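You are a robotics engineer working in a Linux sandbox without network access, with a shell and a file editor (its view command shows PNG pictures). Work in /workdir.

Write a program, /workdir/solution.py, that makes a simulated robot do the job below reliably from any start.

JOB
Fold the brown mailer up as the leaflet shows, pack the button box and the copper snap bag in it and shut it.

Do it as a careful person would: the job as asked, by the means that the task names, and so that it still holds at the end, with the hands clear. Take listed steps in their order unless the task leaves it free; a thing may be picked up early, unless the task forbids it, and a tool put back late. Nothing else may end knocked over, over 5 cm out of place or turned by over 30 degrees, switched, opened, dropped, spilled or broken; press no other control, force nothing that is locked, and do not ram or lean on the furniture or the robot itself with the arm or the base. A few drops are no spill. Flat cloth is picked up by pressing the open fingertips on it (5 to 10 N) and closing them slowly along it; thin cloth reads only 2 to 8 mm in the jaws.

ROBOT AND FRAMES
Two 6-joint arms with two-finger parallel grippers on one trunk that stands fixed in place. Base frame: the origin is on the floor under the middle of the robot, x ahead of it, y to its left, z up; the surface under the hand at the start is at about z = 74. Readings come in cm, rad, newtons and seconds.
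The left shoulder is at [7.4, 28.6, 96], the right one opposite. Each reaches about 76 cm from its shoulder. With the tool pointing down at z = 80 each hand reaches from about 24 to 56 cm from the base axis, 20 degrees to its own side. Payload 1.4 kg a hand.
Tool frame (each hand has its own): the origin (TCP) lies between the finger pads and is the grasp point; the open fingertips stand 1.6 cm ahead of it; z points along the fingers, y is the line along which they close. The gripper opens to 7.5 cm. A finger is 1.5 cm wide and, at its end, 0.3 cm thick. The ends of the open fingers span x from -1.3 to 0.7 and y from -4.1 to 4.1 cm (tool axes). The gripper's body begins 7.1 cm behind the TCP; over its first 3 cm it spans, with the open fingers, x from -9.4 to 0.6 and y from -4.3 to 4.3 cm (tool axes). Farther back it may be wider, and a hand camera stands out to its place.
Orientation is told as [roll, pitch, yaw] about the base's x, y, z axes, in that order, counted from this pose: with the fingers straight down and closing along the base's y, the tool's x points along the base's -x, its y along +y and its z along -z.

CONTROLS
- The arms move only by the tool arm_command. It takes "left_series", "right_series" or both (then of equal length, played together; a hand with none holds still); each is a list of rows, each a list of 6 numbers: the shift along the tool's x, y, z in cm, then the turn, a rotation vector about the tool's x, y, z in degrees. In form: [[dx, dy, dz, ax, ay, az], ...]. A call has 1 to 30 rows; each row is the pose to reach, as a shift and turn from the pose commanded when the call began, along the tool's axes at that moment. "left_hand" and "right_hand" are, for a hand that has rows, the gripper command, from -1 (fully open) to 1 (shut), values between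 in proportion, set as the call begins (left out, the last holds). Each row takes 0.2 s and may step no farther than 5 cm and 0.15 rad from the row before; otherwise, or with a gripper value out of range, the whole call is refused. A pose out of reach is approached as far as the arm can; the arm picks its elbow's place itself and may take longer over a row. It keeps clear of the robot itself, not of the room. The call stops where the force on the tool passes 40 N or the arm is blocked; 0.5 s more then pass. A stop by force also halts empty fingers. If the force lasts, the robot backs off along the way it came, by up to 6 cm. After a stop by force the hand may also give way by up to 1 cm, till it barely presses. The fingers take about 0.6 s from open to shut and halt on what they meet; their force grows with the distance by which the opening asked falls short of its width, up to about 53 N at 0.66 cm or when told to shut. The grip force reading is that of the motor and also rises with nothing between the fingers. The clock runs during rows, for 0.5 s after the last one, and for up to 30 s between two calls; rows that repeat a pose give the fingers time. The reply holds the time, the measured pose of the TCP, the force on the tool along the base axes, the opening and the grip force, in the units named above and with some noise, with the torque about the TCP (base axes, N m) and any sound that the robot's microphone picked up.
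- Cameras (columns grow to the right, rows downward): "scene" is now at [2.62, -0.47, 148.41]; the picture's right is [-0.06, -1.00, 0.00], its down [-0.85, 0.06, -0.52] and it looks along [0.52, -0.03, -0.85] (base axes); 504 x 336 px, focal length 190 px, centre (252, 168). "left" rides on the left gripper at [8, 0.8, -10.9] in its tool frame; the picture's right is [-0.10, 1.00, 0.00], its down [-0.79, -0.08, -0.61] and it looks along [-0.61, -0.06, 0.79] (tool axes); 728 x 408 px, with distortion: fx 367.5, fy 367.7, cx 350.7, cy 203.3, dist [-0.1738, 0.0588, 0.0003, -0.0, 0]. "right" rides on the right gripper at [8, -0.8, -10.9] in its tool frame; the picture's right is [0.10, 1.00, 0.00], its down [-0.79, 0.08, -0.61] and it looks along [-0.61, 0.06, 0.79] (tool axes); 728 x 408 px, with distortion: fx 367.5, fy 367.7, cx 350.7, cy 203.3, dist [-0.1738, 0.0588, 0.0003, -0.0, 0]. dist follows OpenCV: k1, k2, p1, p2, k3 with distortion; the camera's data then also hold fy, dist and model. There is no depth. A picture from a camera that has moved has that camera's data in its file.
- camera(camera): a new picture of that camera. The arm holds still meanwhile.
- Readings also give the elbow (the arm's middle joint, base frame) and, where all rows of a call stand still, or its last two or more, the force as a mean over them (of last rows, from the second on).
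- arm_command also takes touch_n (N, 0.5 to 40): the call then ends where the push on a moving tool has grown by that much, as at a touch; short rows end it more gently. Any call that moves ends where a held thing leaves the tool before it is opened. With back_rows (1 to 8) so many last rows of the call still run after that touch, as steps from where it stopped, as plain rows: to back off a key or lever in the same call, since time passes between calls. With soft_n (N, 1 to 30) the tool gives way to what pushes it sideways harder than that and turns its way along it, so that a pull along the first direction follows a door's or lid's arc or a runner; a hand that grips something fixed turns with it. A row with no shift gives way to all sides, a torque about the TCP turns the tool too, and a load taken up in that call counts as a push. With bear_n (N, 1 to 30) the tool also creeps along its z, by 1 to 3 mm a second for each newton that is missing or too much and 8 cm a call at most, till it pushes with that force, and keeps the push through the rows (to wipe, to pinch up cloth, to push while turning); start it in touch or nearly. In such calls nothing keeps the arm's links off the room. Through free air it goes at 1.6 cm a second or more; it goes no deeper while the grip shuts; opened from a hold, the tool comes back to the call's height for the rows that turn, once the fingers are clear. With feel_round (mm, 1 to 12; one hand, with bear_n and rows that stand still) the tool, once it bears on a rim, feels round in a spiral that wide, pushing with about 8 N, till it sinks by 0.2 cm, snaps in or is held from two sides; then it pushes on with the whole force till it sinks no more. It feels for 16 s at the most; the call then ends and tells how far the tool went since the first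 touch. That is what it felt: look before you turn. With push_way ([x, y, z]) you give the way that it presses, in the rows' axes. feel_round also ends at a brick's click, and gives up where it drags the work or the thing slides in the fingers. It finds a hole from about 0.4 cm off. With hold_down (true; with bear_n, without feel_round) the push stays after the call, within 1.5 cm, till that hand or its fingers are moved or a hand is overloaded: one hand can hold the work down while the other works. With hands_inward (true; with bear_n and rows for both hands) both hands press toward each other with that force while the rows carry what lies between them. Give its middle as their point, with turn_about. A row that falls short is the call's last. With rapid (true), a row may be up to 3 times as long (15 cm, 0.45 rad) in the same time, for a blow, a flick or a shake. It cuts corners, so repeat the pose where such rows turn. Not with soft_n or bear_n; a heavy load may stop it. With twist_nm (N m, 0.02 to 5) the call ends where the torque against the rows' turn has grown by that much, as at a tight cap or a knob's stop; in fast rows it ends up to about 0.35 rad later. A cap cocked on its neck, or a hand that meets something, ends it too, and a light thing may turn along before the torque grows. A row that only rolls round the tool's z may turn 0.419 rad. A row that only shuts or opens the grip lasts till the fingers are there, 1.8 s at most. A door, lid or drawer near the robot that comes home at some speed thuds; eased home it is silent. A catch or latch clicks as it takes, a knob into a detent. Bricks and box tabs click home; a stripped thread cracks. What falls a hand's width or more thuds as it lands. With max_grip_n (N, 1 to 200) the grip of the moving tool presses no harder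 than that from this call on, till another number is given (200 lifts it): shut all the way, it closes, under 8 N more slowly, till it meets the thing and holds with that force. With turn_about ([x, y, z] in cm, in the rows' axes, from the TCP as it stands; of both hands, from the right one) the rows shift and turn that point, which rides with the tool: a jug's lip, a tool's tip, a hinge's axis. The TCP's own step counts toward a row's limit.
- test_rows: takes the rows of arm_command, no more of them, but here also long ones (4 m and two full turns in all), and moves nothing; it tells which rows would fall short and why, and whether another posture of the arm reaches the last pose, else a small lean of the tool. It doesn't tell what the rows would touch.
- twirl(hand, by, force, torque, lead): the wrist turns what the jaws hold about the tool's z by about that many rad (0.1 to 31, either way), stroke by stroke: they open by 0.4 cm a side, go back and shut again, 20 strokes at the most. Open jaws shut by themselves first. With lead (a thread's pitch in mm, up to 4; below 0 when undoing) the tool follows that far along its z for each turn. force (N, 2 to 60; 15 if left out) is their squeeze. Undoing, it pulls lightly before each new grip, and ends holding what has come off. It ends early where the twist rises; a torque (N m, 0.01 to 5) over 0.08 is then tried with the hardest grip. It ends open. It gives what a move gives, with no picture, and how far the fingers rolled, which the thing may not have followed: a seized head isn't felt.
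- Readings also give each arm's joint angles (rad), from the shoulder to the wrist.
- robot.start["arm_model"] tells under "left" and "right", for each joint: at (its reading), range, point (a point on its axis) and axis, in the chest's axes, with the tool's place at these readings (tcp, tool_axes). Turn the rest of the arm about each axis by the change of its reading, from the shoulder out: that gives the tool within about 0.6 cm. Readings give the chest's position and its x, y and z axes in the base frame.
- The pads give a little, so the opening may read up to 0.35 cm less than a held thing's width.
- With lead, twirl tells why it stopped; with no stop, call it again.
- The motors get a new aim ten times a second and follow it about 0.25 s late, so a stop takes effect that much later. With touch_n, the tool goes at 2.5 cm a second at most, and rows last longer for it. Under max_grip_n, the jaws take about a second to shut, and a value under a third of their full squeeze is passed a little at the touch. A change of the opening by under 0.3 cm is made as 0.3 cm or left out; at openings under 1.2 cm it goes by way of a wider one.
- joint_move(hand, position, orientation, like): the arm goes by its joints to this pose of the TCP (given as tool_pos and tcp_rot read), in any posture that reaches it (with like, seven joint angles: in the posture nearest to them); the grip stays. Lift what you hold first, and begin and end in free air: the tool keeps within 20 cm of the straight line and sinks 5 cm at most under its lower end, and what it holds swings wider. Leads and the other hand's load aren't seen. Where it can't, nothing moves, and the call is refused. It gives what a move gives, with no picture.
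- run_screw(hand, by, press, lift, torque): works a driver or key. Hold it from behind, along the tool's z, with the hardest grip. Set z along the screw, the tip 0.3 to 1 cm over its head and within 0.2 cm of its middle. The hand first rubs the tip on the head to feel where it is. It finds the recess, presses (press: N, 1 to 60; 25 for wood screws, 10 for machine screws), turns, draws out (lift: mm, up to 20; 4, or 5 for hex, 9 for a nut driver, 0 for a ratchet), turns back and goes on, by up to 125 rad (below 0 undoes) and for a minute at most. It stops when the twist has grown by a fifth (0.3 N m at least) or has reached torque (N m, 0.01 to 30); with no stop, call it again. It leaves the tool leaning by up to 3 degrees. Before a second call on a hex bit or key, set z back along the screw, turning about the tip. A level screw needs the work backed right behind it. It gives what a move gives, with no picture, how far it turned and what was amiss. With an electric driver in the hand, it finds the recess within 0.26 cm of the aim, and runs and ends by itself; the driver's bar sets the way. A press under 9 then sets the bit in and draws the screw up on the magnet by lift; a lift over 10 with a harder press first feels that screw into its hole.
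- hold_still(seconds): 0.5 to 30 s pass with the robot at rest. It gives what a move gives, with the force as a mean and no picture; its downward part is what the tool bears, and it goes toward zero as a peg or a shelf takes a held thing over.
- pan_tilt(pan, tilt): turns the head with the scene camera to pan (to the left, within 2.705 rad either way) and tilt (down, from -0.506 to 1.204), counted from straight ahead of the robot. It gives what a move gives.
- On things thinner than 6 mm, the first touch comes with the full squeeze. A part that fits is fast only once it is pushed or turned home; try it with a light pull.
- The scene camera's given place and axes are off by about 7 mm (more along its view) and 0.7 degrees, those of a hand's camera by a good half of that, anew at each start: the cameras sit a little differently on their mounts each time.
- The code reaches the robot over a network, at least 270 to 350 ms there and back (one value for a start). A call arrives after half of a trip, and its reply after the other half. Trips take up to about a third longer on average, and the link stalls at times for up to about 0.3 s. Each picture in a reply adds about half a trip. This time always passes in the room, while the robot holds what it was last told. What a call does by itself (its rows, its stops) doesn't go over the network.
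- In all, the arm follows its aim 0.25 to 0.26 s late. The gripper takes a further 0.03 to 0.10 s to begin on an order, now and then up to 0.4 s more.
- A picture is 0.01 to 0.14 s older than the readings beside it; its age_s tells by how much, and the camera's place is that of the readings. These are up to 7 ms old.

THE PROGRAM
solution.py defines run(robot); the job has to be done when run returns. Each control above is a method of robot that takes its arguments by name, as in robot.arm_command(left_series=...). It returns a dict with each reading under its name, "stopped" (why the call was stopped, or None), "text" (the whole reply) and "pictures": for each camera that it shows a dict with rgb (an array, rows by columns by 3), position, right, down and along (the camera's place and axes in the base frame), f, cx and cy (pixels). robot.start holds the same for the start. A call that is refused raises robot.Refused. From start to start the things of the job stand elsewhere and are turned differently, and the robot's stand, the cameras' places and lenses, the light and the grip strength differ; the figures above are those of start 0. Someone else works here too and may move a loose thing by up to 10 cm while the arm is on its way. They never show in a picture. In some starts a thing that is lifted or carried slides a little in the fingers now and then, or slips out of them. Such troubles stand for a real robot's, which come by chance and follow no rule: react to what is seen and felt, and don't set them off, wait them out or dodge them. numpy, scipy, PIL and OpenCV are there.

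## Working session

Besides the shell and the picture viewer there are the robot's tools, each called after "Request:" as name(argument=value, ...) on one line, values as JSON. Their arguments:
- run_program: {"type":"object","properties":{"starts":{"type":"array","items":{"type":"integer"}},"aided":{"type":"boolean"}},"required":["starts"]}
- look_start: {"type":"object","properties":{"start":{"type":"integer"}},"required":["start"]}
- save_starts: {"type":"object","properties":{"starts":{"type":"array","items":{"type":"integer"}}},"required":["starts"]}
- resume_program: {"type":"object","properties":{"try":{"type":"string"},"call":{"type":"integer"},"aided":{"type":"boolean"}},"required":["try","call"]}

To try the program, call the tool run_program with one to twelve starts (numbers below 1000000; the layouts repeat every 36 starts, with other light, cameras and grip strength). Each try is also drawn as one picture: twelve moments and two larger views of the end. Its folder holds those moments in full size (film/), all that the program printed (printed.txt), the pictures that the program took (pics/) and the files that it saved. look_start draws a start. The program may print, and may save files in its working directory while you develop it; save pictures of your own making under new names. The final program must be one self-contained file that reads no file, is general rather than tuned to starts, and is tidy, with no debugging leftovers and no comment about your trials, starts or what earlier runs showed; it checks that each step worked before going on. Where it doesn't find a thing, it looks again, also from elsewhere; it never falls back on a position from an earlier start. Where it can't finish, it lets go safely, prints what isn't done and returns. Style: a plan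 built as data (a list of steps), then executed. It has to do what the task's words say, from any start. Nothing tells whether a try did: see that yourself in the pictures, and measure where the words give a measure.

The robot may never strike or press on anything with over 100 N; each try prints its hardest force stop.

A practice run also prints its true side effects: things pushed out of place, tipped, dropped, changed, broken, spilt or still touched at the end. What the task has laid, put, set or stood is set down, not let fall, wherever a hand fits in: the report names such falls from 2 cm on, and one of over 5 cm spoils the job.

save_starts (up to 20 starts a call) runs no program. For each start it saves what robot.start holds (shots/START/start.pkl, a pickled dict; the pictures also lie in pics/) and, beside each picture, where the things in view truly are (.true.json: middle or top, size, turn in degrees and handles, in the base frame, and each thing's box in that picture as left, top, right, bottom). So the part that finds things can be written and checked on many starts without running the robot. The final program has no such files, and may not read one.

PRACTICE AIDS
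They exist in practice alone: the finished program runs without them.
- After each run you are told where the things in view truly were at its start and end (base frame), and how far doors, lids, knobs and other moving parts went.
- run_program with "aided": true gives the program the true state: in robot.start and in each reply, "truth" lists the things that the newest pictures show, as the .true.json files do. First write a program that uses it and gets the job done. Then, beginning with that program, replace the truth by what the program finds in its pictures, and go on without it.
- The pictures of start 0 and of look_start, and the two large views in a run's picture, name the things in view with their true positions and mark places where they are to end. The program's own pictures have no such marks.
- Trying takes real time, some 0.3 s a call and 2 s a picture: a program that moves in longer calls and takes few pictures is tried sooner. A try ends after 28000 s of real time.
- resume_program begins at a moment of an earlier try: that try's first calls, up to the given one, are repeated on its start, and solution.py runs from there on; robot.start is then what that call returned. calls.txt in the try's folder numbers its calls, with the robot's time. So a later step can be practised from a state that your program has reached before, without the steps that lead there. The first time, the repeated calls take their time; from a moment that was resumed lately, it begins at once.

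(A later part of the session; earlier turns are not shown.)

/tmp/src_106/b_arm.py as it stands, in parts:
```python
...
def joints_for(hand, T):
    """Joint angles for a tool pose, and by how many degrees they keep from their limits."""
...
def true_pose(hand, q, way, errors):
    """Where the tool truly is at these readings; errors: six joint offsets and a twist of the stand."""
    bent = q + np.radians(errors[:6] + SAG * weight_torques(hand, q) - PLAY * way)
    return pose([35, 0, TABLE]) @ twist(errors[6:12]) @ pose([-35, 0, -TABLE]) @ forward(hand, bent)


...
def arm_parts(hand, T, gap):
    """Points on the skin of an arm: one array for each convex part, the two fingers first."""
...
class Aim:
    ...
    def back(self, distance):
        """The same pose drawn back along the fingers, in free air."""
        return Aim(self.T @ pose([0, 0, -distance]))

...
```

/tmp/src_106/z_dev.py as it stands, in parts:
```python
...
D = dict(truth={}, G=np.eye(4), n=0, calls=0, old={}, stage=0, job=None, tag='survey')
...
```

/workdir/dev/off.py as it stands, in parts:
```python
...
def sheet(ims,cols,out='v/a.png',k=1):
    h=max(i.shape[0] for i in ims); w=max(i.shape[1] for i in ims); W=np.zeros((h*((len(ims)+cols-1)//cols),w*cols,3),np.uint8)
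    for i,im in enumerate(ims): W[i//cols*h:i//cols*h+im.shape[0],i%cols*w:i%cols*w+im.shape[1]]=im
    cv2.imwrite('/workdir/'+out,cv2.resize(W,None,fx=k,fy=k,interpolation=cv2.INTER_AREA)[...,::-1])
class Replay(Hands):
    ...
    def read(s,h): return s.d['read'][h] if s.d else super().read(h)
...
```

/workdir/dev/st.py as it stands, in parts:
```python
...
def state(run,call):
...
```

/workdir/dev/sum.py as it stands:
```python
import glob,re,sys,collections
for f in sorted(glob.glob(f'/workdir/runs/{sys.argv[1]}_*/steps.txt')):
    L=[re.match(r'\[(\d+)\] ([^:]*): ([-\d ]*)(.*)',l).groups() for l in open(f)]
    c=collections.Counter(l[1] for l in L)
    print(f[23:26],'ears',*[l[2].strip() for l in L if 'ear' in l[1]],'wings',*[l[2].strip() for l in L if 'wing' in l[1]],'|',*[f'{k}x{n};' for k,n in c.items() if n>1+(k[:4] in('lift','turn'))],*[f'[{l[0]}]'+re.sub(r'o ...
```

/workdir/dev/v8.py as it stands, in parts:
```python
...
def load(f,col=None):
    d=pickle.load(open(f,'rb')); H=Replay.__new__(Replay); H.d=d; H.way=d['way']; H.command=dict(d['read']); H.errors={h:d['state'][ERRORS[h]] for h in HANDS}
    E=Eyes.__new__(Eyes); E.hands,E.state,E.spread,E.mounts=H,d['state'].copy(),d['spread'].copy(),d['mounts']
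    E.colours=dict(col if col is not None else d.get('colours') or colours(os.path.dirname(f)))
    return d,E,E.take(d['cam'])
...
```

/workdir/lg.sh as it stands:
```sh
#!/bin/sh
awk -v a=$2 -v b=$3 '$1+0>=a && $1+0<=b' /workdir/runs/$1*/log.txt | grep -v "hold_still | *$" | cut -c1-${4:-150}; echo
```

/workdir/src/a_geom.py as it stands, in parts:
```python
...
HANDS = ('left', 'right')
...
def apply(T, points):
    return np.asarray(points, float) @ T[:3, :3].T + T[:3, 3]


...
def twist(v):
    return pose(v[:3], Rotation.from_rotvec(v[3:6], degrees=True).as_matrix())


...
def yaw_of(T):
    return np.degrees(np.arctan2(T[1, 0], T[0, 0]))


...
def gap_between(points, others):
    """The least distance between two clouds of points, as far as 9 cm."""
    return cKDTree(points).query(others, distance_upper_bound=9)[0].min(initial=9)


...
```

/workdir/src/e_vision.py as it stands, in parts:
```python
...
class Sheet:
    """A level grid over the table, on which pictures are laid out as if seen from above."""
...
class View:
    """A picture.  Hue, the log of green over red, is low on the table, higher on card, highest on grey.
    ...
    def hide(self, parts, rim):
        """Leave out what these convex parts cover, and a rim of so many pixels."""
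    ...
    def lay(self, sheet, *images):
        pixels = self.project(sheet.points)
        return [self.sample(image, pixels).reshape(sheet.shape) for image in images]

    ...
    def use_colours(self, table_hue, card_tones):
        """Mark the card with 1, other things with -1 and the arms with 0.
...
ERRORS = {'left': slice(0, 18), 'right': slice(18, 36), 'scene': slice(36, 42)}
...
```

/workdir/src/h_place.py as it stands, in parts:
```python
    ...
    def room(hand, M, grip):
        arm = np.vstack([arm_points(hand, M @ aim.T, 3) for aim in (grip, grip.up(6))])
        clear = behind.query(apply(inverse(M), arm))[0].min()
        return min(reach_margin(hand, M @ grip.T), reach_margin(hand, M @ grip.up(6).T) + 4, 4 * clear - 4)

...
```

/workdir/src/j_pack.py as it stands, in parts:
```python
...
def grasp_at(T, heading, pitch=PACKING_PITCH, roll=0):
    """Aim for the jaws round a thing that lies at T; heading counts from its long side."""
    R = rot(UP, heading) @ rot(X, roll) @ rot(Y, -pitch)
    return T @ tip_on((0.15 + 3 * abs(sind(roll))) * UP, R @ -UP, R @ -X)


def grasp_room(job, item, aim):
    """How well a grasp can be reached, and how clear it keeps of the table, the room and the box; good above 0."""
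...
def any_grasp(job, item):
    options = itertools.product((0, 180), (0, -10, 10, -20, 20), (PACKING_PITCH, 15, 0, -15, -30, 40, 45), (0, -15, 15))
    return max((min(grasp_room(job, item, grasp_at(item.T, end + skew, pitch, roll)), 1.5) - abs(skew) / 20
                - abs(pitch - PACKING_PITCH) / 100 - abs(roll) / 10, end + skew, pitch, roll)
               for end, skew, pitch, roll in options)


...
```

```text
truly, parts that move: brown mailer right inner wall turns from 90 (shut) to 0 (open) degrees: -0 at the start, -0 to 119.5 on the way, 89.8 at the end; brown mailer right wall top turns from 90 (shut) to 0 (open) degrees: -0 at the start, -0 to 93.8 on the way, 89.5 at the end; brown mailer right outer wall turns from 90 (shut) to 0 (open) degrees: -0 at the start, -0 to 90.4 on the way, 89.5 at the end; brown mailer right back ear turns from 90 (shut) to 0 (open) degrees: 0 at the start, -23.8 to 150.4 on the way, 89.4 at the end; brown mailer right front ear turns from 90 (shut) to 0 (open) degrees: -0 at the start, -27.8 to 144.2 on the way, 89.4 at the end; brown mailer right lid wing turns from 90 (shut) to 0 (open) degrees: 0 at the start, -0.1 to 166.4 on the way, 97 at the end; brown mailer back wall turns from 90 (shut) to 0 (open) degrees: -0 at the start, -0.1 to 146.4 on the way, 91.2 at the end; brown mailer front wall turns from 90 (shut) to 0 (open) degrees: 0 at the start, 0 to 148.4 on the way, 89.2 at the end
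[25] edge 28 far 69 mid 0 M 44.3,4.9,-148.5 G -0.4,0.2,0.5
The mailer is folded, packed and shut.
last: [412] press lid home: 92 88 off 0.1,-0.2,0.0 {'tu': -11}  t=994

start 249: the program ran to its end; ended at 1013 s after 425 calls; force stops 0; side effects: none; picture: runs/109_start249/film.png
truly, at the start (base frame, cm): brown mailer middle [31.8, 10.5, 74.1], turned -69.0 degrees; button box middle [43.2, -35.2, 74.9], turned 154.0 degrees; brown mailer inside top [32.2, 10.7, 74.3], turned -69.0 degrees; copper snap bag middle [48.6, 35.2, 74.9], turned -108.0 degrees; knurled mast rod middle [26.5, -51.0, 81.0], turned -90.0 degrees; teal thread cone middle [36.5, -49.2, 79.6], turned 120.0 degrees; plain mast rod middle [26.5, -56.5, 81.0], turned -90.0 degrees; orange thread cone middle [36.5, -58.5, 79.6], turned -20.0 degrees; purple thread cone middle [46.0, -49.2, 79.6], turned 50.0 degrees; peg block middle [26.5, -56.0, 75.2], turned -90.0 degrees; black thumb nut middle [26.5, -61.5, 76.1], turned -90.0 degrees; yellow thread cone middle [46.0, -58.5, 79.6], turned -90.0 degrees; brown mailer left inner wall middle [25.1, 27.8, 74.1], turned to -0.0 degrees (shut 90.0, open 0.0); brown mailer left wall top middle [26.3, 24.8, 74.1], turned to -0.0 degrees (shut 90.0, open 0.0); brown mailer left outer wall middle [27.5, 21.6, 74.1], turned to -0.0 degrees (shut 90.0, open 0.0); brown mailer left back ear middle [35.5, 23.5, 74.1], turned to 0.0 degrees (shut 90.0, open 0.0)
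truly, at the end (base frame, cm): brown mailer middle [41.6, -1.3, 74.1], turned -93.0 degrees; brown mailer right wall top middle [41.2, -9.8, 80.3], turned to 88.5 degrees (shut 90.0, open 0.0); brown mailer right front ear middle [38.3, -9.6, 77.1], turned to 89.4 degrees (shut 90.0, open 0.0); brown mailer left wall top middle [42.1, 7.2, 80.3], turned to 89.7 degrees (shut 90.0, open 0.0); brown mailer right outer wall middle [41.2, -10.1, 77.2], turned to 89.5 degrees (shut 90.0, open 0.0); brown mailer left front ear middle [39.1, 7.4, 77.1], turned to 89.4 degrees (shut 90.0, open 0.0); brown mailer right inner wall middle [41.2, -9.4, 77.3], turned to 90.8 degrees (shut 90.0, open 0.0); brown mailer right lid wing middle [41.4, -8.7, 77.8], turned to 97.6 degrees (shut 90.0, open 0.0); brown mailer left outer wall middle [42.1, 7.6, 77.2], turned to 89.5 degrees (shut 90.0, open 0.0); brown mailer left inner wall middle [42.1, 6.8, 77.3], turned to 89.7 degrees (shut 90.0, open 0.0); brown mailer left lid wing middle [42.2, 6.2, 77.8], turned to 94.7 degrees (shut 90.0, open 0.0); brown mailer front wall middle [36.5, -1.0, 77.2], turned to 89.2 degrees (shut 90.0, open 0.0); brown mailer tuck flap middle [36.8, -1.0, 77.1], turned to 88.1 degrees (shut 90.0, open 0.0); brown mailer lid middle [41.7, -1.3, 80.0], turned to 91.5 degrees (shut 90.0, open 0.0); brown mailer back wall middle [46.7, -1.5, 77.2], turned to 91.2 degrees (shut 90.0, open 0.0); teal thread cone middle [36.5, -49.2, 79.6], turned 120.0 degrees
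truly, parts that move: brown mailer left inner wall turns from 90 (shut) to 0 (open) degrees: -0 at the start, -0 to 119.5 on the way, 89.7 at the end; brown mailer left wall top turns from 90 (shut) to 0 (open) degrees: -0 at the start, -0 to 99.7 on the way, 89.7 at the end; brown mailer left outer wall turns from 90 (shut) to 0 (open) degrees: -0 at the start, -0 to 90.4 on the way, 89.5 at the end; brown mailer left back ear turns from 90 (shut) to 0 (open) degrees: 0 at the start, -23.9 to 145.7 on the way, 89.4 at the end; brown mailer left lid wing turns from 90 (shut) to 0 (open) degrees: 0 at the start, -1 to 161.5 on the way, 94.7 at the end; brown mailer left front ear turns from 90 (shut) to 0 (open) degrees: -0 at the start, -28.8 to 145.2 on the way, 89.4 at the end; brown mailer right front ear turns from 90 (shut) to 0 (open) degrees: -0 at the start, -28.8 to 146.1 on the way, 89.4 at the end; brown mailer right inner wall turns from 90 (shut) to 0 (open) degrees: -0 at the start, -0 to 119.6 on the way, 90.8 at the end
[25] edge 21 far 66 mid 0 M 31.6,10.9,-68.3 G -0.2,0.4,0.7
The mailer is folded, packed and shut.
last: [425] press lid home: 92 88 off -0.0,-0.1,0.4 {'tu': -11}  t=1013
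```

```bash
cd /workdir; python3 dev/sum.py 109; cat runs/109_start247/steps.txt | cut -c1-150; cat src/z_dev.py; ls runs/109_start247 | head -20
```

```text
237 ears 85 87 85 82 wings 95 101 | turn box to face robotx3;
238 ears 85 83 85 84 wings 94 98 | lift front wallx3; turn box to face robotx3;
239 ears 85 86 84 86 wings 95 95 | lay blank sidewaysx2;
240 ears 86 81 85 84 wings 95 89 | lay blank sidewaysx2; lift front wallx3;
241 ears 85 87 85 86 wings 96 93 | lay blank sidewaysx2; turn box to face robotx3;
242 ears 84 86 84 86 wings 97 98 |
243 ears 86 86 85 81 wings 94 100 | move copper snap bag ox2; lay blank sidewaysx3; [35]the copper snap bag is not in the jaws
245 ears 85 82 85 91 wings 100 99 | lay blank sidewaysx2; turn box to face robotx4;
246 ears 84 84 85 84 wings 95 99 | turn box to face robotx3; pack copper snap bagx2; [336]the copper snap bag is not in the jaws
247 ears 85 84 85 86 wings 93 94 | turn box to face robotx3; pack button boxx2; [321]the button box is not in the jaws
248 ears 84 86 84 87 wings 97 100 |
249 ears 85 85 85 84 wings 98 95 |
[34] lay blank sideways:  off 0.0,0.0,0.5  
[46] lift tuck flap: 12 off -0.0,-0.1,0.3  
[58] lift tuck flap: 27 off -0.0,0.1,0.3  
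[71] lift front wall: 8 off 0.1,0.1,0.1  
[83] lift front wall: 19 off -0.1,0.0,0.1  
[106] fold front and back wa: 89 87 -11 -14 -11 -14 off -0.2,0.1,-0.3  
[119] turn box to face robot:  off -0.0,0.2,-0.3  
[133] turn box to face robot:  off -0.1,0.2,-0.2  
[146] turn box to face robot:  off -0.1,0.1,-0.0  
[164] fold left front ear in: 85 off -0.1,-0.1,-0.4  
[182] fold left back ear in: 84 off -0.1,-0.0,0.4  
[200] fold right front ear i: 85 off -0.0,-0.1,-0.6  
[218] fold right back ear in: 86 off -0.1,-0.1,0.0  
[238] fold right wall up: 50 55 off -0.1,-0.0,-0.0 {'Rto': -6, 'Rin': 5} 
[262] roll right wall in: 90 84 96 off -0.1,-0.0,0.5 {'Rto': 6, 'Rin': -6} 
[282] fold left wall up: 49 56 off -0.2,0.0,0.7 {'Lto': -7, 'Rto': 6, 'Rin': -6} 
[306] roll left wall in: 90 84 96 off -0.1,-0.0,0.3 {'Lto': 6, 'Lin': -6, 'Rto': 6, 'Rin': -6} 
[321] pack button box:  off -0.1,0.0,0.3 {'Lto': 6, 'Lin': -6, 'Rto': 6, 'Rin': -6} the button box is not in the jaws
[340] pack button box:  off -0.1,0.1,0.4 {'Lto': 6, 'Lin': -6, 'Rto': 6, 'Rin': -6} 
[359] pack copper snap bag:  off -0.1,0.1,0.3 {'Lto': 6, 'Lin': -6, 'Rto': 6, 'Rin': -6} 
[377] fold right wing: 93 off -0.2,-0.1,-0.5 {'Lto': 6, 'Lin': -6, 'Rto': 6, 'Rin': -6} 
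[403] fold tuck flap: 64 off -0.1,0.1,0.3 {'tu': -5, 'Lto': 6, 'Lin': -6, 'Rto': 6, 'Rin': -6} 
[421] fold left wing: 94 off -0.1,-0.2,-0.5 {'Lto': 6, 'Lin': -6, 'Rto': 6, 'Rin': -6} 
[436] shut lid: 91 88 off -0.1,-0.0,0.2 {'tu': -14, 'Lto': 6, 'Lin': -6, 'Rto': 6, 'Rin': -6} 
[446] press lid home: 92 88 off -0.1,-0.0,0.2 {'tu': -11, 'Lto': 6, 'Lin': -6, 'Rto': 6, 'Rin': -6} 


# ================================================================================== development hook
import pickle, time, os, traceback
USE_TRUTH = 'always'
D = dict(truth={}, G=np.eye(4), n=0, calls=0, old={}, stage=0, job=None, tag='survey')
TN = {'front': 'front wall', 'back': 'back wall', 'lid': 'lid', 'tuck': 'tuck flap'}
for _h in HANDS:
    for _k, _v in {'outer': 'outer wall', 'top': 'wall top', 'inner': 'inner wall', 'back ear': 'back ear', 'front ear': 'front ear', 'wing': 'lid wing'}.items():
        TN[f'{_h} {_k}'] = f'{_h} {_v}'
SHORT = {k: ''.join(w[0].upper() if w in HANDS else w[:2] for w in k.split()) for k in TN}
f1 = lambda v: ','.join(f'{x:.1f}' for x in np.ravel(v))
def log(*a):
    with open('log.txt', 'a') as f: print(*a, file=f)
def true_state():
    T = D['truth']
    if 'brown mailer' not in T: return None, None
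    t = T['brown mailer']
    return D['G'] @ on_table(*t['centre'][:2], t['yaw']), {k: T['brown mailer ' + v]['now'] for k, v in TN.items() if 'brown mailer ' + v in T}
def true_item(item):
    t = D['truth'].get(item.name)
    return t and D['G'] @ pose(t['centre'], rot(UP, t.get('yaw', 909) + 90 * ('bag' in item.name)))
_call = Hands.call
def call(self, control, **a):
    r = _call(self, control, **a); D['calls'] += 1; D['last'] = r; old = dict(self.command)
    for h in HANDS:
        if h + '_series' in a: self.command[h] = self.read(h) if r['stopped'] else self.command[h] @ twist(np.array(a[h + '_series'][-1]))
    for t in r.get('truth') or []: D['truth'][t['name']] = t
    M, F = true_state()
    if control != 'camera':
        s = ''
        if M is not None:
            now = {SHORT[k]: round(v) for k, v in F.items()}; now['M'] = f1([*M[:2, 3], round(yaw_of(M))])
            for it in D['job'].items:
                T = true_item(it)
                if T is not None: now[it.name.split()[-1]] = f1([*T[:3, 3], round(yaw_of(T))])
            s = ' '.join(f'{k}={v}' for k, v in now.items() if v != D['old'].get(k, 0)); D['old'] = now
        tips = ' '.join(f"{h[0]}{len(a[h + '_series'])} {f1(apply(inverse(D['job'].M) @ self.true(h), [0, 0, 1.6]))} e{f1(D['job'].M[:3, :3].T @ (apply(self.true(h), [0, 0, 1.6]) - apply(self.goal[h].T, [0, 0, 1.6])))} g{self.gap(h):.1f} F{np.linalg.norm(self.reply[h + '_wrist_force']):.0f}" for h in HANDS if h + '_series' in a)
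        log(D['calls'], f"{self.reply['t']:.0f}", tips or control, '|', s, (r.get('stopped') or '')[:60], *re.findall(r'row[\d, ]* \(row.*?short by [\d.]+ cm|click|thud', r['text']))
    self.command.update(old)
    return r
Hands.call = call
_take = Eyes.take
def take(self, camera):
    view = _take(self, camera); H = self.hands; D['n'] += 1
    pickle.dump(dict(pic=D['last']['pictures'][camera], cam=camera, tag=D['tag'], way=dict(H.way), read={h: H.read(h) for h in HANDS}, gap={h: H.gap(h) for h in HANDS},
                     truth=dict(D['truth']), G=D['G'], state=self.state.copy(), spread=self.spread.copy(), colours=dict(self.colours), mounts=self.mounts, changes=D.get('changes'),
                     items={i.name: i.T for i in D['job'].items}), open(f"p{D['n']:03d}_{camera}.pkl", 'wb'))
    return view
Eyes.take = take
_track = getattr(Eyes, 'track', None)
def track(self, views, changes):
    M, F = true_state()
    ok = USE_TRUTH == 'always' or _track(self, views, changes)
    D['seen'] = f'est {f1([self.state[FOLD[k]] for k in changes])} M {f1(self.state[STAND])}' if ok else 'LOST'
    if not ok: log('   lost')
    if M is None: return ok
    est = dict(zip(NAMES[1:], self.state[FOLDS])); off = inverse(M) @ on_table(*self.state[STAND])
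    wrong = {SHORT[k]: round(est[k] - v) for k, v in F.items() if abs(est[k] - v) > 4}
    D['seen'] = f"off {f1([*off[:2, 3], yaw_of(off)])} {wrong or ''}"
    if USE_TRUTH == 'always':
        D['seen'] = f"moved {f1(-np.array([*off[:2, 3], yaw_of(off)]))}"
        self.state[STAND] = *M[:2, 3], yaw_of(M); self.state[FOLDS] = [F.get(k, est[k]) for k in NAMES[1:]]
    return ok
Eyes.track = track
_look = Job.try_look
def look(self, changes):
    D['changes'] = changes; ok = _look(self, changes); D['changes'] = None
    return ok
Job.try_look = look
_wait = Hands.wait
def wait(self, seconds):
    _wait(self, seconds)
    if seconds >= 4 and 'tuck' in D['tag']:
        for c in ('scene', 'right'): D['job'].eyes.take(c)
Hands.wait = wait
_seek = Item.seek
def seek(self, view, *a):
    T, score = _seek(self, view, *a); true = true_item(self)
    if T is not None: log('   seek', self.name, view.camera, f'{score:.2f}', f1(T[:2, 3]), round(yaw_of(T)), '' if true is None else f'off {f1((T - true)[:2, 3])} {wrap(yaw_of(T) - yaw_of(true)):.0f}')
    return T, score
Item.seek = seek
key = lambda r: f"/workdir/dev/states/{r['t']:.2f}_{f1(r['left_tool_pos'])}_{f1(r['right_tool_pos'])}.pkl"
def save(job):
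    job.hands.wait(0.5); H, E = job.hands, job.eyes; plain = lambda o: {k: v for k, v in vars(o).items() if k not in ('robot', 'reply', 'goal', 'hands', 'sheet', 'looks')}
    try: pickle.dump(dict(H=plain(H), goal={h: vars(a) for h, a in H.goal.items()}, E=plain(E), room=plain(job.room), items=[plain(i) for i in job.items], pressed=job.pressed,
                     D={k: D[k] for k in ('truth', 'G', 'calls', 'stage', 'n')}), open(key(H.reply), 'wb'))
    except OSError as e: log(e)
_init = Job.__init__
def init(self, robot):
    D['job'] = self
    if robot.start['t'] > 0: robot.start['pictures'] = {h: dict(position=[0, 0, 0], along=[0, 0, 1], right=[1, 0, 0]) for h in HANDS}
    _init(self, robot)
Job.__init__ = init
_survey = Job.survey
def survey(job):
    start = job.hands.robot.start
    if start['t'] > 0:
        S = pickle.load(open(max(__import__('glob').glob(f"/workdir/dev/states/{start['t']:.2f}_*"), key=os.path.getmtime), 'rb')); vars(job.hands).update(S['H']); vars(job.eyes).update(S['E']); D.update(S['D']); D['skip'] = D['stage']; D['stage'] = 0
        job.hands.goal = {h: Aim(**a) for h, a in S['goal'].items()}; job.pressed = S['pressed']
        job.room = Room.__new__(Room); job.room.middle = 0; vars(job.room).update(S['room']); job.room.sheet = Sheet([50, 0], np.array([35, 75]), 1)
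        for i, s in zip(job.items, S['items']): vars(i).update(s)
        return
    _survey(job); M, F = true_state()
    if M is not None: D['G'] = job.M @ inverse(M)
    save(job); print(f"[{D['calls']}] edge {job.room.edge:.0f} far {job.room.far:.0f} mid {job.room.middle:.0f} M {f1(job.eyes.state[STAND])} G {f1([*(job.M - M)[:2, 3], yaw_of(D['G'])]) if M is not None else ''}")
Job.survey = survey
_run_stage = run_stage
def run_stage(job, stage):
    if D['stage'] >= STOP_STAGE: raise SystemExit
    if D['stage'] >= D.get('skip', 0): _run_stage(job, stage)
    D['stage'] += 1
_take_step = take_step
def take_step(job, step):
    log('#', step.what); D['tag'] = step.what; D['seen'] = ''; t0 = time.process_time()
    import io
    out = io.StringIO()
    try:
        with contextlib.redirect_stdout(out): _take_step(job, step)
    finally:
        F = true_state()[1] or job.folds; trouble = ' '.join(out.getvalue().split('\n')[1:]).strip()
        line = f"{step.what.replace('the ', '')[:22]}: {' '.join(f'{F.get(k, -99):.0f}' for k in step.changes or {})} {D['seen']} {trouble}"
    save(job); line = f"[{D['calls']}] {line}"; log('>', line, f'cpu {time.process_time() - t0:.1f}'); D.setdefault('lines', []).append(line)
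    with open('steps.txt', 'a') as f: print(line, file=f)
_run = run
def run(robot):
    try: _run(robot)
    except SystemExit: pass
    except Exception: print(traceback.format_exc()[-500:])
    print('last:', *D.get('lines', [''])[-1:], f"t={D['job'].hands.reply['t']:.0f}")
STOP_STAGE = 99
calls.txt
film
film.png
log.txt
p001_scene.pkl
p002_left.pkl
p003_right.pkl
p004_left.pkl
p005_right.pkl
p006_left.pkl
p007_right.pkl
p008_left.pkl
p009_right.pkl
p010_left.pkl
p011_right.pkl
p012_scene.pkl
p013_left.pkl
p014_right.pkl
p015_scene.pkl
p016_left.pkl
```

View /workdir/runs/109_start247/film.png

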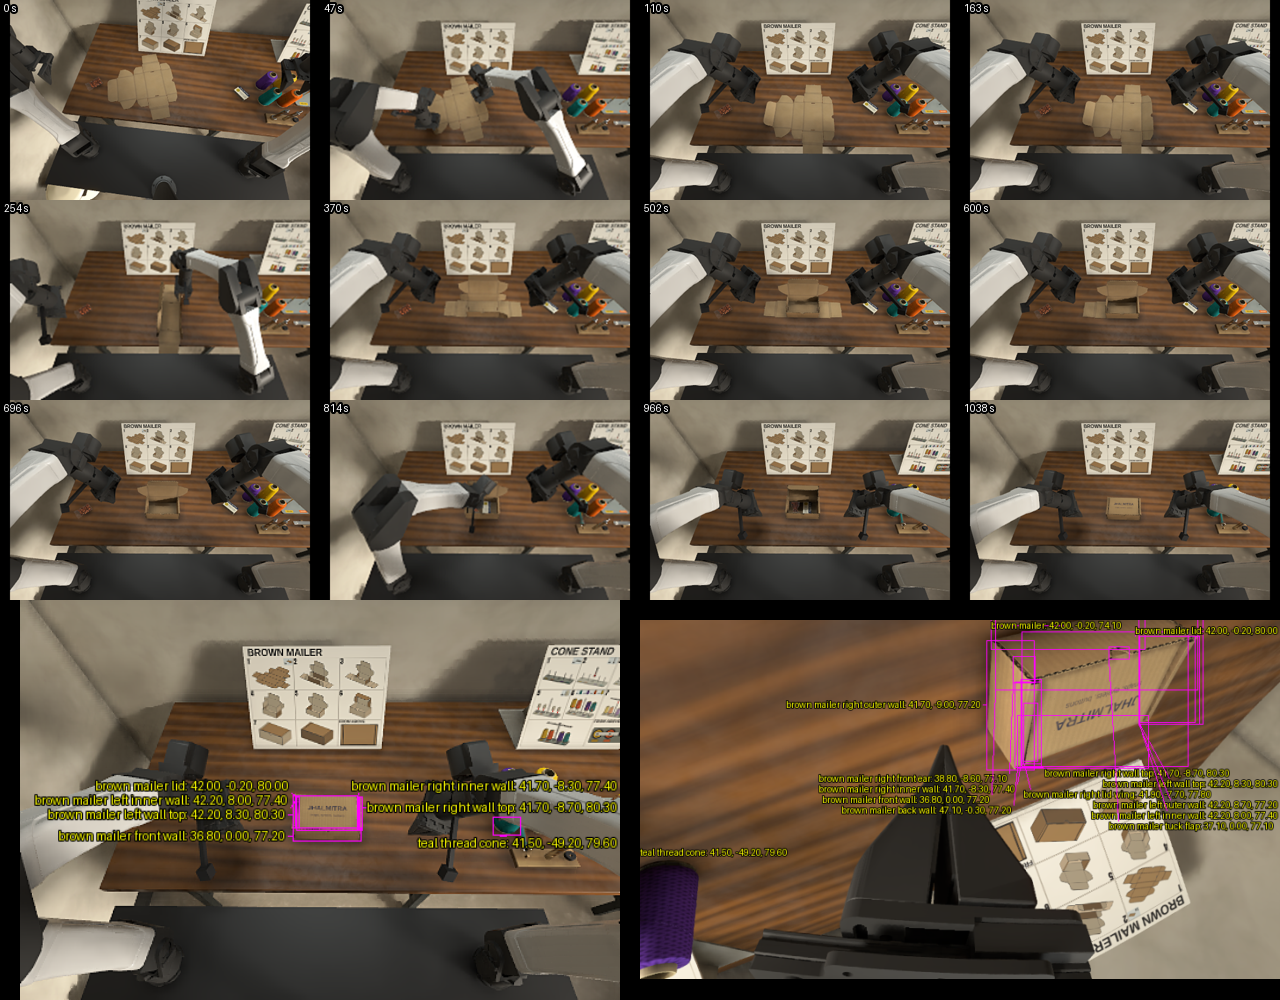

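```bash
cd /workdir; ./lg.sh 109_start247 306 341 220; python3 - <<'E'
import pickle,glob
for f in sorted(glob.glob('runs/109_start247/p*.pkl')):
    p=pickle.load(open(f,'rb'))
    t=p['truth'].get('knurled mast rod'); b=p['truth'].get('button box')
    if 'pack' in p['tag'] or 'left wall in' in p['tag']: print(f[-16:],p['tag'],t and t['centre'],b and (b['centre'],b.get('yaw')))
E
```

```text
307 708 r15 38.3,-0.9,16.8 e-0.0,-0.1,-0.0 g7.5 F6 |  
309 712 r13 41.6,-0.4,7.0 e0.5,-0.0,0.6 g7.5 F5 |  
311 715 r7 40.3,4.0,2.6 e1.8,1.7,2.1 g7.5 F10 | box=44.7,-36.9,74.9,-140.0 
312 722 r6 38.6,3.8,2.4 e0.1,1.5,1.9 g0.0 F9 | box=46.7,-37.7,74.9,-139.0 
313 723 r2 38.6,3.9,2.4 e-0.0,0.0,0.1 g0.0 F3 |  
314 725 r3 38.7,4.1,2.7 e0.1,0.3,0.3 g2.0 F3 |  
315 727 r7 40.9,0.9,11.3 e0.0,-0.2,0.1 g2.0 F3 |  
316 729 l8 -18.1,-11.2,26.2 e-0.1,-0.2,0.1 g0.0 F1 r8 18.9,-10.5,26.1 e-0.2,0.0,-0.1 g2.0 F3 |  
317 731 l2 -18.1,-11.2,26.2 e-0.1,-0.2,0.1 g0.0 F1 r2 18.9,-10.6,26.1 e-0.2,-0.1,-0.0 g0.0 F1 |  
322 739 r14 37.6,-2.4,16.8 e0.0,-0.2,-0.0 g7.5 F2 |  
324 744 r17 41.3,1.6,6.4 e0.2,-0.5,-0.0 g7.5 F3 |  
326 747 r7 38.7,4.8,0.7 e0.3,-0.1,0.1 g7.5 F2 |  
327 751 r6 38.7,4.9,0.6 e0.3,0.1,0.1 g4.5 F4 | box=46.9,-37.9,74.9,-138.0 
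328 753 r3 38.6,4.5,4.4 e0.2,-0.3,-0.1 g4.5 F3 | box=46.5,-37.8,78.6,-138.0 
329 757 r16 18.2,-1.4,4.6 e0.2,-0.3,-0.4 g4.5 F4 | box=40.8,-17.7,79.0,179.0 
330 760 r9 2.4,-1.4,8.9 e0.1,-0.3,-0.6 g4.5 F7 | box=41.1,-2.0,83.3,179.0 
331 762 r10 2.5,0.7,0.9 e0.2,-0.2,-0.4 g4.5 F6 | M=42.4,0.3,-91.0 box=43.2,-2.1,75.3,179.0 
332 763 r1 2.5,0.6,0.8 e0.2,-0.3,-0.2 g4.5 F5 |  
333 765 r3 2.3,1.0,1.0 e0.1,0.1,0.0 g5.7 F1 | box=43.2,-2.1,75.2,179.0 
334 768 r10 2.4,-2.7,10.7 e0.2,-0.1,-0.3 g5.7 F2 |  
335 771 l14 -18.2,-11.3,26.2 e-0.1,-0.3,0.1 g0.0 F1 r14 18.9,-10.4,26.2 e-0.2,0.1,0.1 g5.7 F3 |  
336 773 l2 -18.2,-11.3,26.2 e-0.1,-0.3,0.1 g0.0 F1 r2 18.9,-10.4,26.3 e-0.1,0.1,0.1 g0.0 F2 |  
341 782 l14 -41.4,-4.9,16.6 e0.0,-0.3,-0.3 g7.5 F4 |  

7/p063_scene.pkl roll the left wall in [31.5, -51.0, 81.0] ([44.4, -37.6, 74.9], -140.0)
47/p064_left.pkl roll the left wall in [31.5, -51.0, 81.0] ([44.4, -37.6, 74.9], -140.0)
7/p065_right.pkl roll the left wall in [31.5, -51.0, 81.0] ([44.4, -37.6, 74.9], -140.0)
7/p066_right.pkl pack the button box [31.5, -51.0, 81.0] ([44.4, -37.6, 74.9], -140.0)
7/p067_right.pkl pack the button box [31.7, -51.3, 81.1] ([44.4, -37.6, 74.9], -140.0)
7/p068_scene.pkl pack the button box [38.0, -52.5, 75.7] ([46.9, -37.5, 74.9], -139.0)
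47/p069_left.pkl pack the button box [38.0, -52.5, 75.7] ([46.9, -37.5, 74.9], -139.0)
7/p070_right.pkl pack the button box [38.0, -52.5, 75.7] ([46.9, -37.5, 74.9], -139.0)
7/p071_right.pkl pack the button box [38.0, -52.5, 75.7] ([46.9, -37.5, 74.9], -139.0)
7/p072_right.pkl pack the button box [38.0, -52.5, 75.7] ([46.9, -37.5, 74.9], -139.0)
7/p073_scene.pkl pack the button box [38.0, -52.5, 75.7] ([43.4, -1.9, 75.2], 179.0)
47/p074_left.pkl pack the button box [38.0, -52.5, 75.7] ([43.4, -1.9, 75.2], 179.0)
7/p075_right.pkl pack the button box [38.0, -52.5, 75.7] ([43.4, -1.9, 75.2], 179.0)
47/p076_left.pkl pack the copper snap bag [38.0, -52.5, 75.7] ([43.4, -1.9, 75.2], 179.0)
47/p077_left.pkl pack the copper snap bag [38.0, -52.5, 75.7] ([43.4, -1.9, 75.2], 179.0)
7/p078_scene.pkl pack the copper snap bag [38.0, -52.5, 75.7] ([43.5, -1.9, 75.2], 178.0)
47/p079_left.pkl pack the copper snap bag [38.0, -52.5, 75.7] ([43.5, -1.9, 75.2], 178.0)
7/p080_right.pkl pack the copper snap bag [38.0, -52.5, 75.7] ([43.5, -1.9, 75.2], 178.0)
```

```bash
cd /workdir; cat dev/z3.py; cat dev/st.py; python3 - <<'E'
import pickle,cv2,numpy as np
ims=[]
for n in ('p001_scene','p066_right','p067_right'):
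    p=pickle.load(open(f'runs/109_start247/{n}.pkl','rb')); im=p['pic']['rgb'][...,::-1]
    if 'scene' in n: im=cv2.resize(im[60:230,300:504],None,fx=4.8,fy=4.8,interpolation=cv2.INTER_CUBIC)
    ims.append(im)
print([i.shape for i in ims])
r=np.vstack(ims[1:]); a=np.hstack([ims[0][:816],r]); cv2.imwrite('v/a.png',a)
E
```

```text
# clutter maps of the first saved state of runs
exec(open('/workdir/dev/st.py').read())
ims=[]
for f in sorted(glob.glob('/workdir/runs/'+sys.argv[1])):
    run=os.path.basename(f)
    try: J=state(run,25)
    except Exception as e: print(run,e); continue
    im=np.uint8(np.dstack([J.room.space>0]*3)*90); c=(J.room.obstacles[:,:2]-J.room.sheet.corner).round().astype(int); im[c[:,0],c[:,1]]=255,60,60
    for it in J.items:
        if it.T is not None: c=(it.points(it.T)[:,:2]-J.room.sheet.corner).round().astype(int); im[c[:,0].clip(0,70),c[:,1].clip(0,150)]=60,255,60
    im=cv2.resize(im[::-1,::-1],None,fx=2,fy=2,interpolation=0); cv2.putText(im,f'{run[9:]} {J.room.middle:.0f}',(110,130),0,.5,(255,255,0)); ims.append(np.pad(im,[(2,2),(2,2),(0,0)],constant_values=200))
while len(ims)%4: ims.append(ims[0]*0)
cv2.imwrite('/workdir/v/a.png',np.vstack([np.hstack(ims[i:i+4]) for i in range(0,len(ims),4)])[...,::-1])
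exec(open('/workdir/dev/off.py').read())
class Mock:
    class Refused(Exception): pass
    def __init__(s,T): s.T=dict(T); s.g={h:0 for h in HANDS}; s.t=0; s.worst=99; s.start=s.rep(); s.trace=[]
    def rep(s):
        r=dict(t=s.t,text='',stopped=None)
        for h in HANDS: r[h+'_tool_pos']=s.T[h][:3,3]; r[h+'_tcp_rot']=Rotation.from_matrix(s.T[h][:3,:3]@TOOL_DOWN).as_euler('xyz'); r[h+'_finger_gap']=s.g[h]
        return r
    def hold_still(s,seconds): s.t+=seconds; return s.rep()
    def arm_command(s,**k):
        for h in HANDS:
            if h+'_series' in k:
                rows=k[h+'_series']; n=len(rows); P=[twist(np.array(r)) for r in rows]
                s.trace.append((h,[s.T[h]@b for b in P])); s.T[h]=s.T[h]@P[-1]
                if h+'_hand' in k: s.g[h]=max(3.75*(1-k[h+'_hand']),4.8*(k.get('max_grip_n')==18))
        s.t+=.2*n+.8; return s.rep()
def state(run,call):
    t=float([l for l in open(glob.glob(f'/workdir/runs/{run}')[0]+'/calls.txt') if l.startswith(f'{call} ')][0].split()[1])
    fs=[f for f in glob.glob('/workdir/dev/states/*') if abs(float(os.path.basename(f).split('_')[0])-t)<.06]
    S=[S for S in (pickle.load(open(f,'rb')) for f in sorted(fs,key=os.path.getmtime)) if S['D']['calls']==call][-1]
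    J=Job.__new__(Job); J.hands=Hands(Mock(S['H']['command'])); vars(J.hands).update(S['H']); J.hands.goal={h:Aim(**a) for h,a in S['goal'].items()}
    J.eyes=Eyes.__new__(Eyes); vars(J.eyes).update(S['E']); J.eyes.hands=J.hands; J.items=make_items(); J.load=None; J.pressed=S['pressed']; J.tries=Counter()
    J.room=Room.__new__(Room); vars(J.room).update(S['room']); J.room.middle=getattr(J.room,"middle",0); J.room.sheet=Sheet([50,0],np.array([35,75]),1)
    for i,s in zip(J.items,S['items']): vars(i).update(s)
    J.D=S['D']; return J
[(816, 979, 3), (408, 728, 3), (408, 728, 3)]
```

View /workdir/v/a.png

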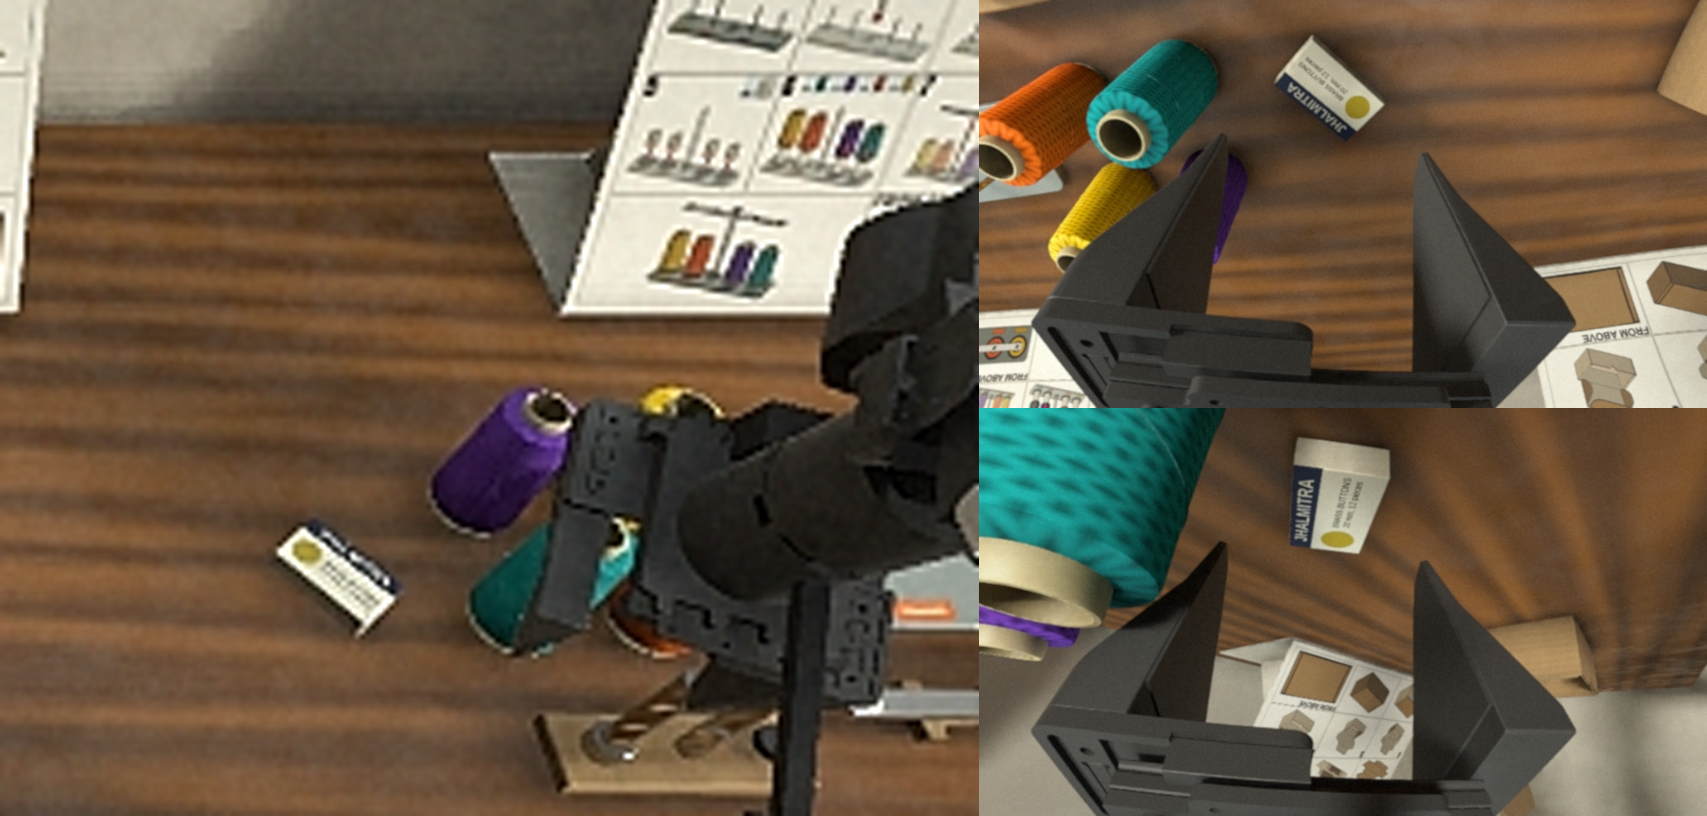

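```bash
cd /workdir; cat dev/off.py; cat > dev/z5.py <<'E'
exec(open('/workdir/dev/st.py').read())
J=state('109_start247',306)
it=J.items[0]; print(it.T[:3,3],yaw_of(it.T)); G=J.D['G']
rod_pts=apply(G,np.c_[np.full(15,31.5),np.full(15,-51),74+np.arange(15)])
for heading in (0,180):
    aim=grasp_at(it.T,heading); print(heading,grasp_room(J,it,aim))
    for d in (0,3.5,7):
        parts=arm_parts('right',aim.back(d).T,7.5)
        print('  ',d,[round(gap_between(p,rod_pts),1) for p in parts],[round(gap_between(p,J.room.obstacles),1) for p in parts])
print(any_grasp(J,it))
E
python3 dev/z5.py; python3 dev/z3.py '109_*'
```

```text
import pickle,glob,time,sys,os
exec(''.join(open(f).read() for f in sorted(glob.glob('/workdir/src/[a-y]_*.py'))))
np.set_printoptions(precision=2,suppress=True,linewidth=200)
def overlay(view,rgb,frames,reach=None,k=1):
    im=cv2.resize(rgb,None,fx=k,fy=k,interpolation=cv2.INTER_CUBIC); fr=cv2.resize(view.free,None,fx=k,fy=k)<.5; im[fr]=im[fr]//2+np.array([0,0,60],np.uint8)
    own,P,uv,n,on=view.edges(frames); pt=lambda q:tuple((((q+.5)*k-.5)*16).round().astype(int))
    for q,o in zip(uv,on): cv2.circle(im,pt(q),14,(255,0,255) if o else (0,0,255),-1,cv2.LINE_AA,4)
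    if reach:
        for q in view.match(frames,reach)[2]: cv2.circle(im,pt(q),10,(0,255,0),-1,cv2.LINE_AA,4)
    return im if view.camera=='scene' else im[::-1,::-1]
def sheet(ims,cols,out='v/a.png',k=1):
    h=max(i.shape[0] for i in ims); w=max(i.shape[1] for i in ims); W=np.zeros((h*((len(ims)+cols-1)//cols),w*cols,3),np.uint8)
    for i,im in enumerate(ims): W[i//cols*h:i//cols*h+im.shape[0],i%cols*w:i%cols*w+im.shape[1]]=im
    cv2.imwrite('/workdir/'+out,cv2.resize(W,None,fx=k,fy=k,interpolation=cv2.INTER_AREA)[...,::-1])
class Replay(Hands):
    def __init__(s,start):
        class R: pass
        r=R(); r.start=start; s.d=None; super().__init__(r)
    def load(s,f):
        s.d=pickle.load(open(f,'rb')); s.way=s.d['way']; s.command=dict(s.d['read']); return s.d
    def read(s,h): return s.d['read'][h] if s.d else super().read(h)
    def gap(s,h): return s.d['gap'][h]
    def call(s,c,**k): return dict(pictures={s.d['cam']:s.d['pic']})
[ 45.5 -39.   74. ] -137.00000000000003
0 -25.429175576521704
   0 [np.float64(9.0), np.float64(9.0), np.float64(9.0), np.float64(9.0), np.float64(9.0), np.float64(9.0), np.float64(9.0), np.float64(9.0), np.float64(9.0)] [np.float64(5.4), np.float64(9.0), np.float64(4.3), np.float64(8.8), np.float64(9.0), np.float64(9.0), np.float64(9.0), np.float64(9.0), np.float64(9.0)]
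   3.5 [np.float64(9.0), np.float64(9.0), np.float64(9.0), np.float64(9.0), np.float64(9.0), np.float64(9.0), np.float64(9.0), np.float64(9.0), np.float64(9.0)] [np.float64(6.0), np.float64(9.0), np.float64(6.8), np.float64(9.0), np.float64(9.0), np.float64(9.0), np.float64(9.0), np.float64(9.0), np.float64(9.0)]
   7 [np.float64(9.0), np.float64(9.0), np.float64(9.0), np.float64(9.0), np.float64(9.0), np.float64(9.0), np.float64(9.0), np.float64(9.0), np.float64(9.0)] [np.float64(7.6), np.float64(9.0), np.float64(9.0), np.float64(9.0), np.float64(9.0), np.float64(9.0), np.float64(9.0), np.float64(9.0), np.float64(9.0)]
180 0.13770625584945795
   0 [np.float64(9.0), np.float64(9.0), np.float64(9.0), np.float64(9.0), np.float64(2.5), np.float64(9.0), np.float64(9.0), np.float64(9.0), np.float64(9.0)] [np.float64(9.0), np.float64(2.3), np.float64(1.6), np.float64(3.7), np.float64(2.7), np.float64(4.3), np.float64(9.0), np.float64(9.0), np.float64(9.0)]
   3.5 [np.float64(9.0), np.float64(9.0), np.float64(9.0), np.float64(9.0), np.float64(0.8), np.float64(9.0), np.float64(9.0), np.float64(9.0), np.float64(9.0)] [np.float64(8.7), np.float64(0.8), np.float64(1.0), np.float64(3.6), np.float64(1.2), np.float64(6.4), np.float64(9.0), np.float64(9.0), np.float64(9.0)]
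   7 [np.float64(9.0), np.float64(9.0), np.float64(8.6), np.float64(9.0), np.float64(0.7), np.float64(9.0), np.float64(9.0), np.float64(9.0), np.float64(9.0)] [np.float64(8.7), np.float64(0.6), np.float64(1.3), np.float64(5.2), np.float64(0.5), np.float64(9.0), np.float64(9.0), np.float64(9.0), np.float64(9.0)]
(1.32, 180, 15, 0)
```

View /workdir/v/a.png

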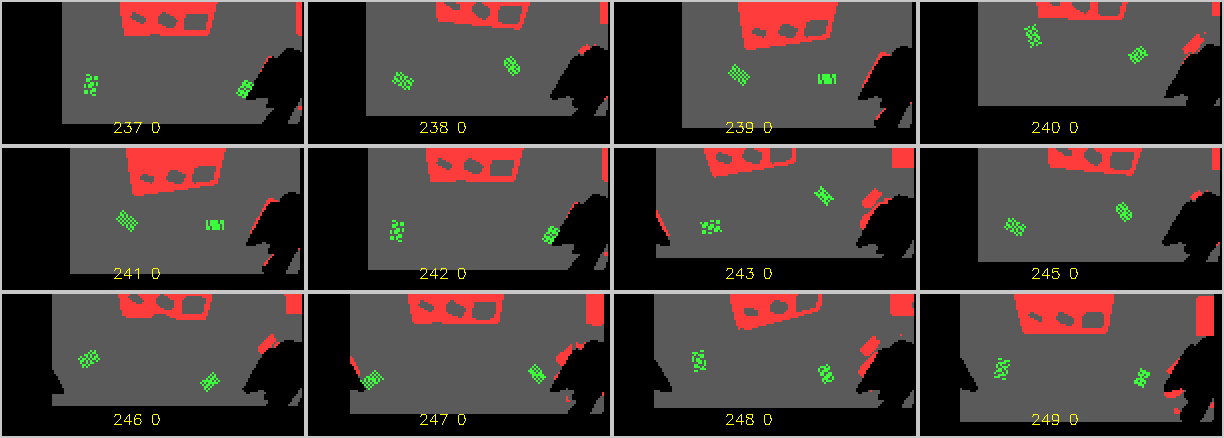

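```bash
cd /workdir; cat > dev/z6.py <<'E'
exec(open('/workdir/dev/off.py').read())
def scene_views(run):
    out=[]
    for f in sorted(glob.glob(f'/workdir/runs/{run}/p*_scene.pkl')):
        d=pickle.load(open(f,'rb'))
        if d['tag']!='survey': break
        out.append(d)
    last=d if d['tag']!='survey' else out[-1]; st=out[-1]['state']; views=[]
    for d in out:
        v=View('scene',d['pic']); v.C=v.given@twist(st[ERRORS['scene']]); 
        for h in HANDS:
            T=true_pose(h,joints_for(h,d['read'][h])[0],d['way'][h],d['state'][ERRORS[h]])
            v.hide(arm_parts(h,T,d['gap'][h]),3)
        v.use_colours(*out[-1]['colours']['scene']); v.rgb=d['pic']['rgb']; views.append(v)
    return views,out[-1]
if __name__=='__main__' and len(sys.argv)>1 and 'z6' in sys.argv[0]:
    ims=[]
    for run in sys.argv[1:]:
        views,d=scene_views(run); S=Sheet([50,0],np.array([35,75]),2)
        for v in views[:2]:
            r,g,b,hue,free,light=v.lay(S,*np.moveaxis(np.float32(v.rgb),2,0),gaussian_filter(v.hue,1),v.free,v.light)
            im=np.uint8(np.dstack([r,g,b])); im[free<.5]//=3; ims.append(im[::-1,::-1])
            u=np.abs(hue-v.table_hue); m=np.zeros_like(im); m[u<.07]=60; m[(u>=.07)]=0,0,200; m[u>.11]=200,200,0; m[u>.16]=255,50,50; m[free<.5]=0; ims.append(m[::-1,::-1])
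    sheet(ims,4,k=1.3)
E
python3 dev/z6.py 109_start247 109_start249 109_start237 109_start243 109_start248 108_start234
```

```text
(no output)
```

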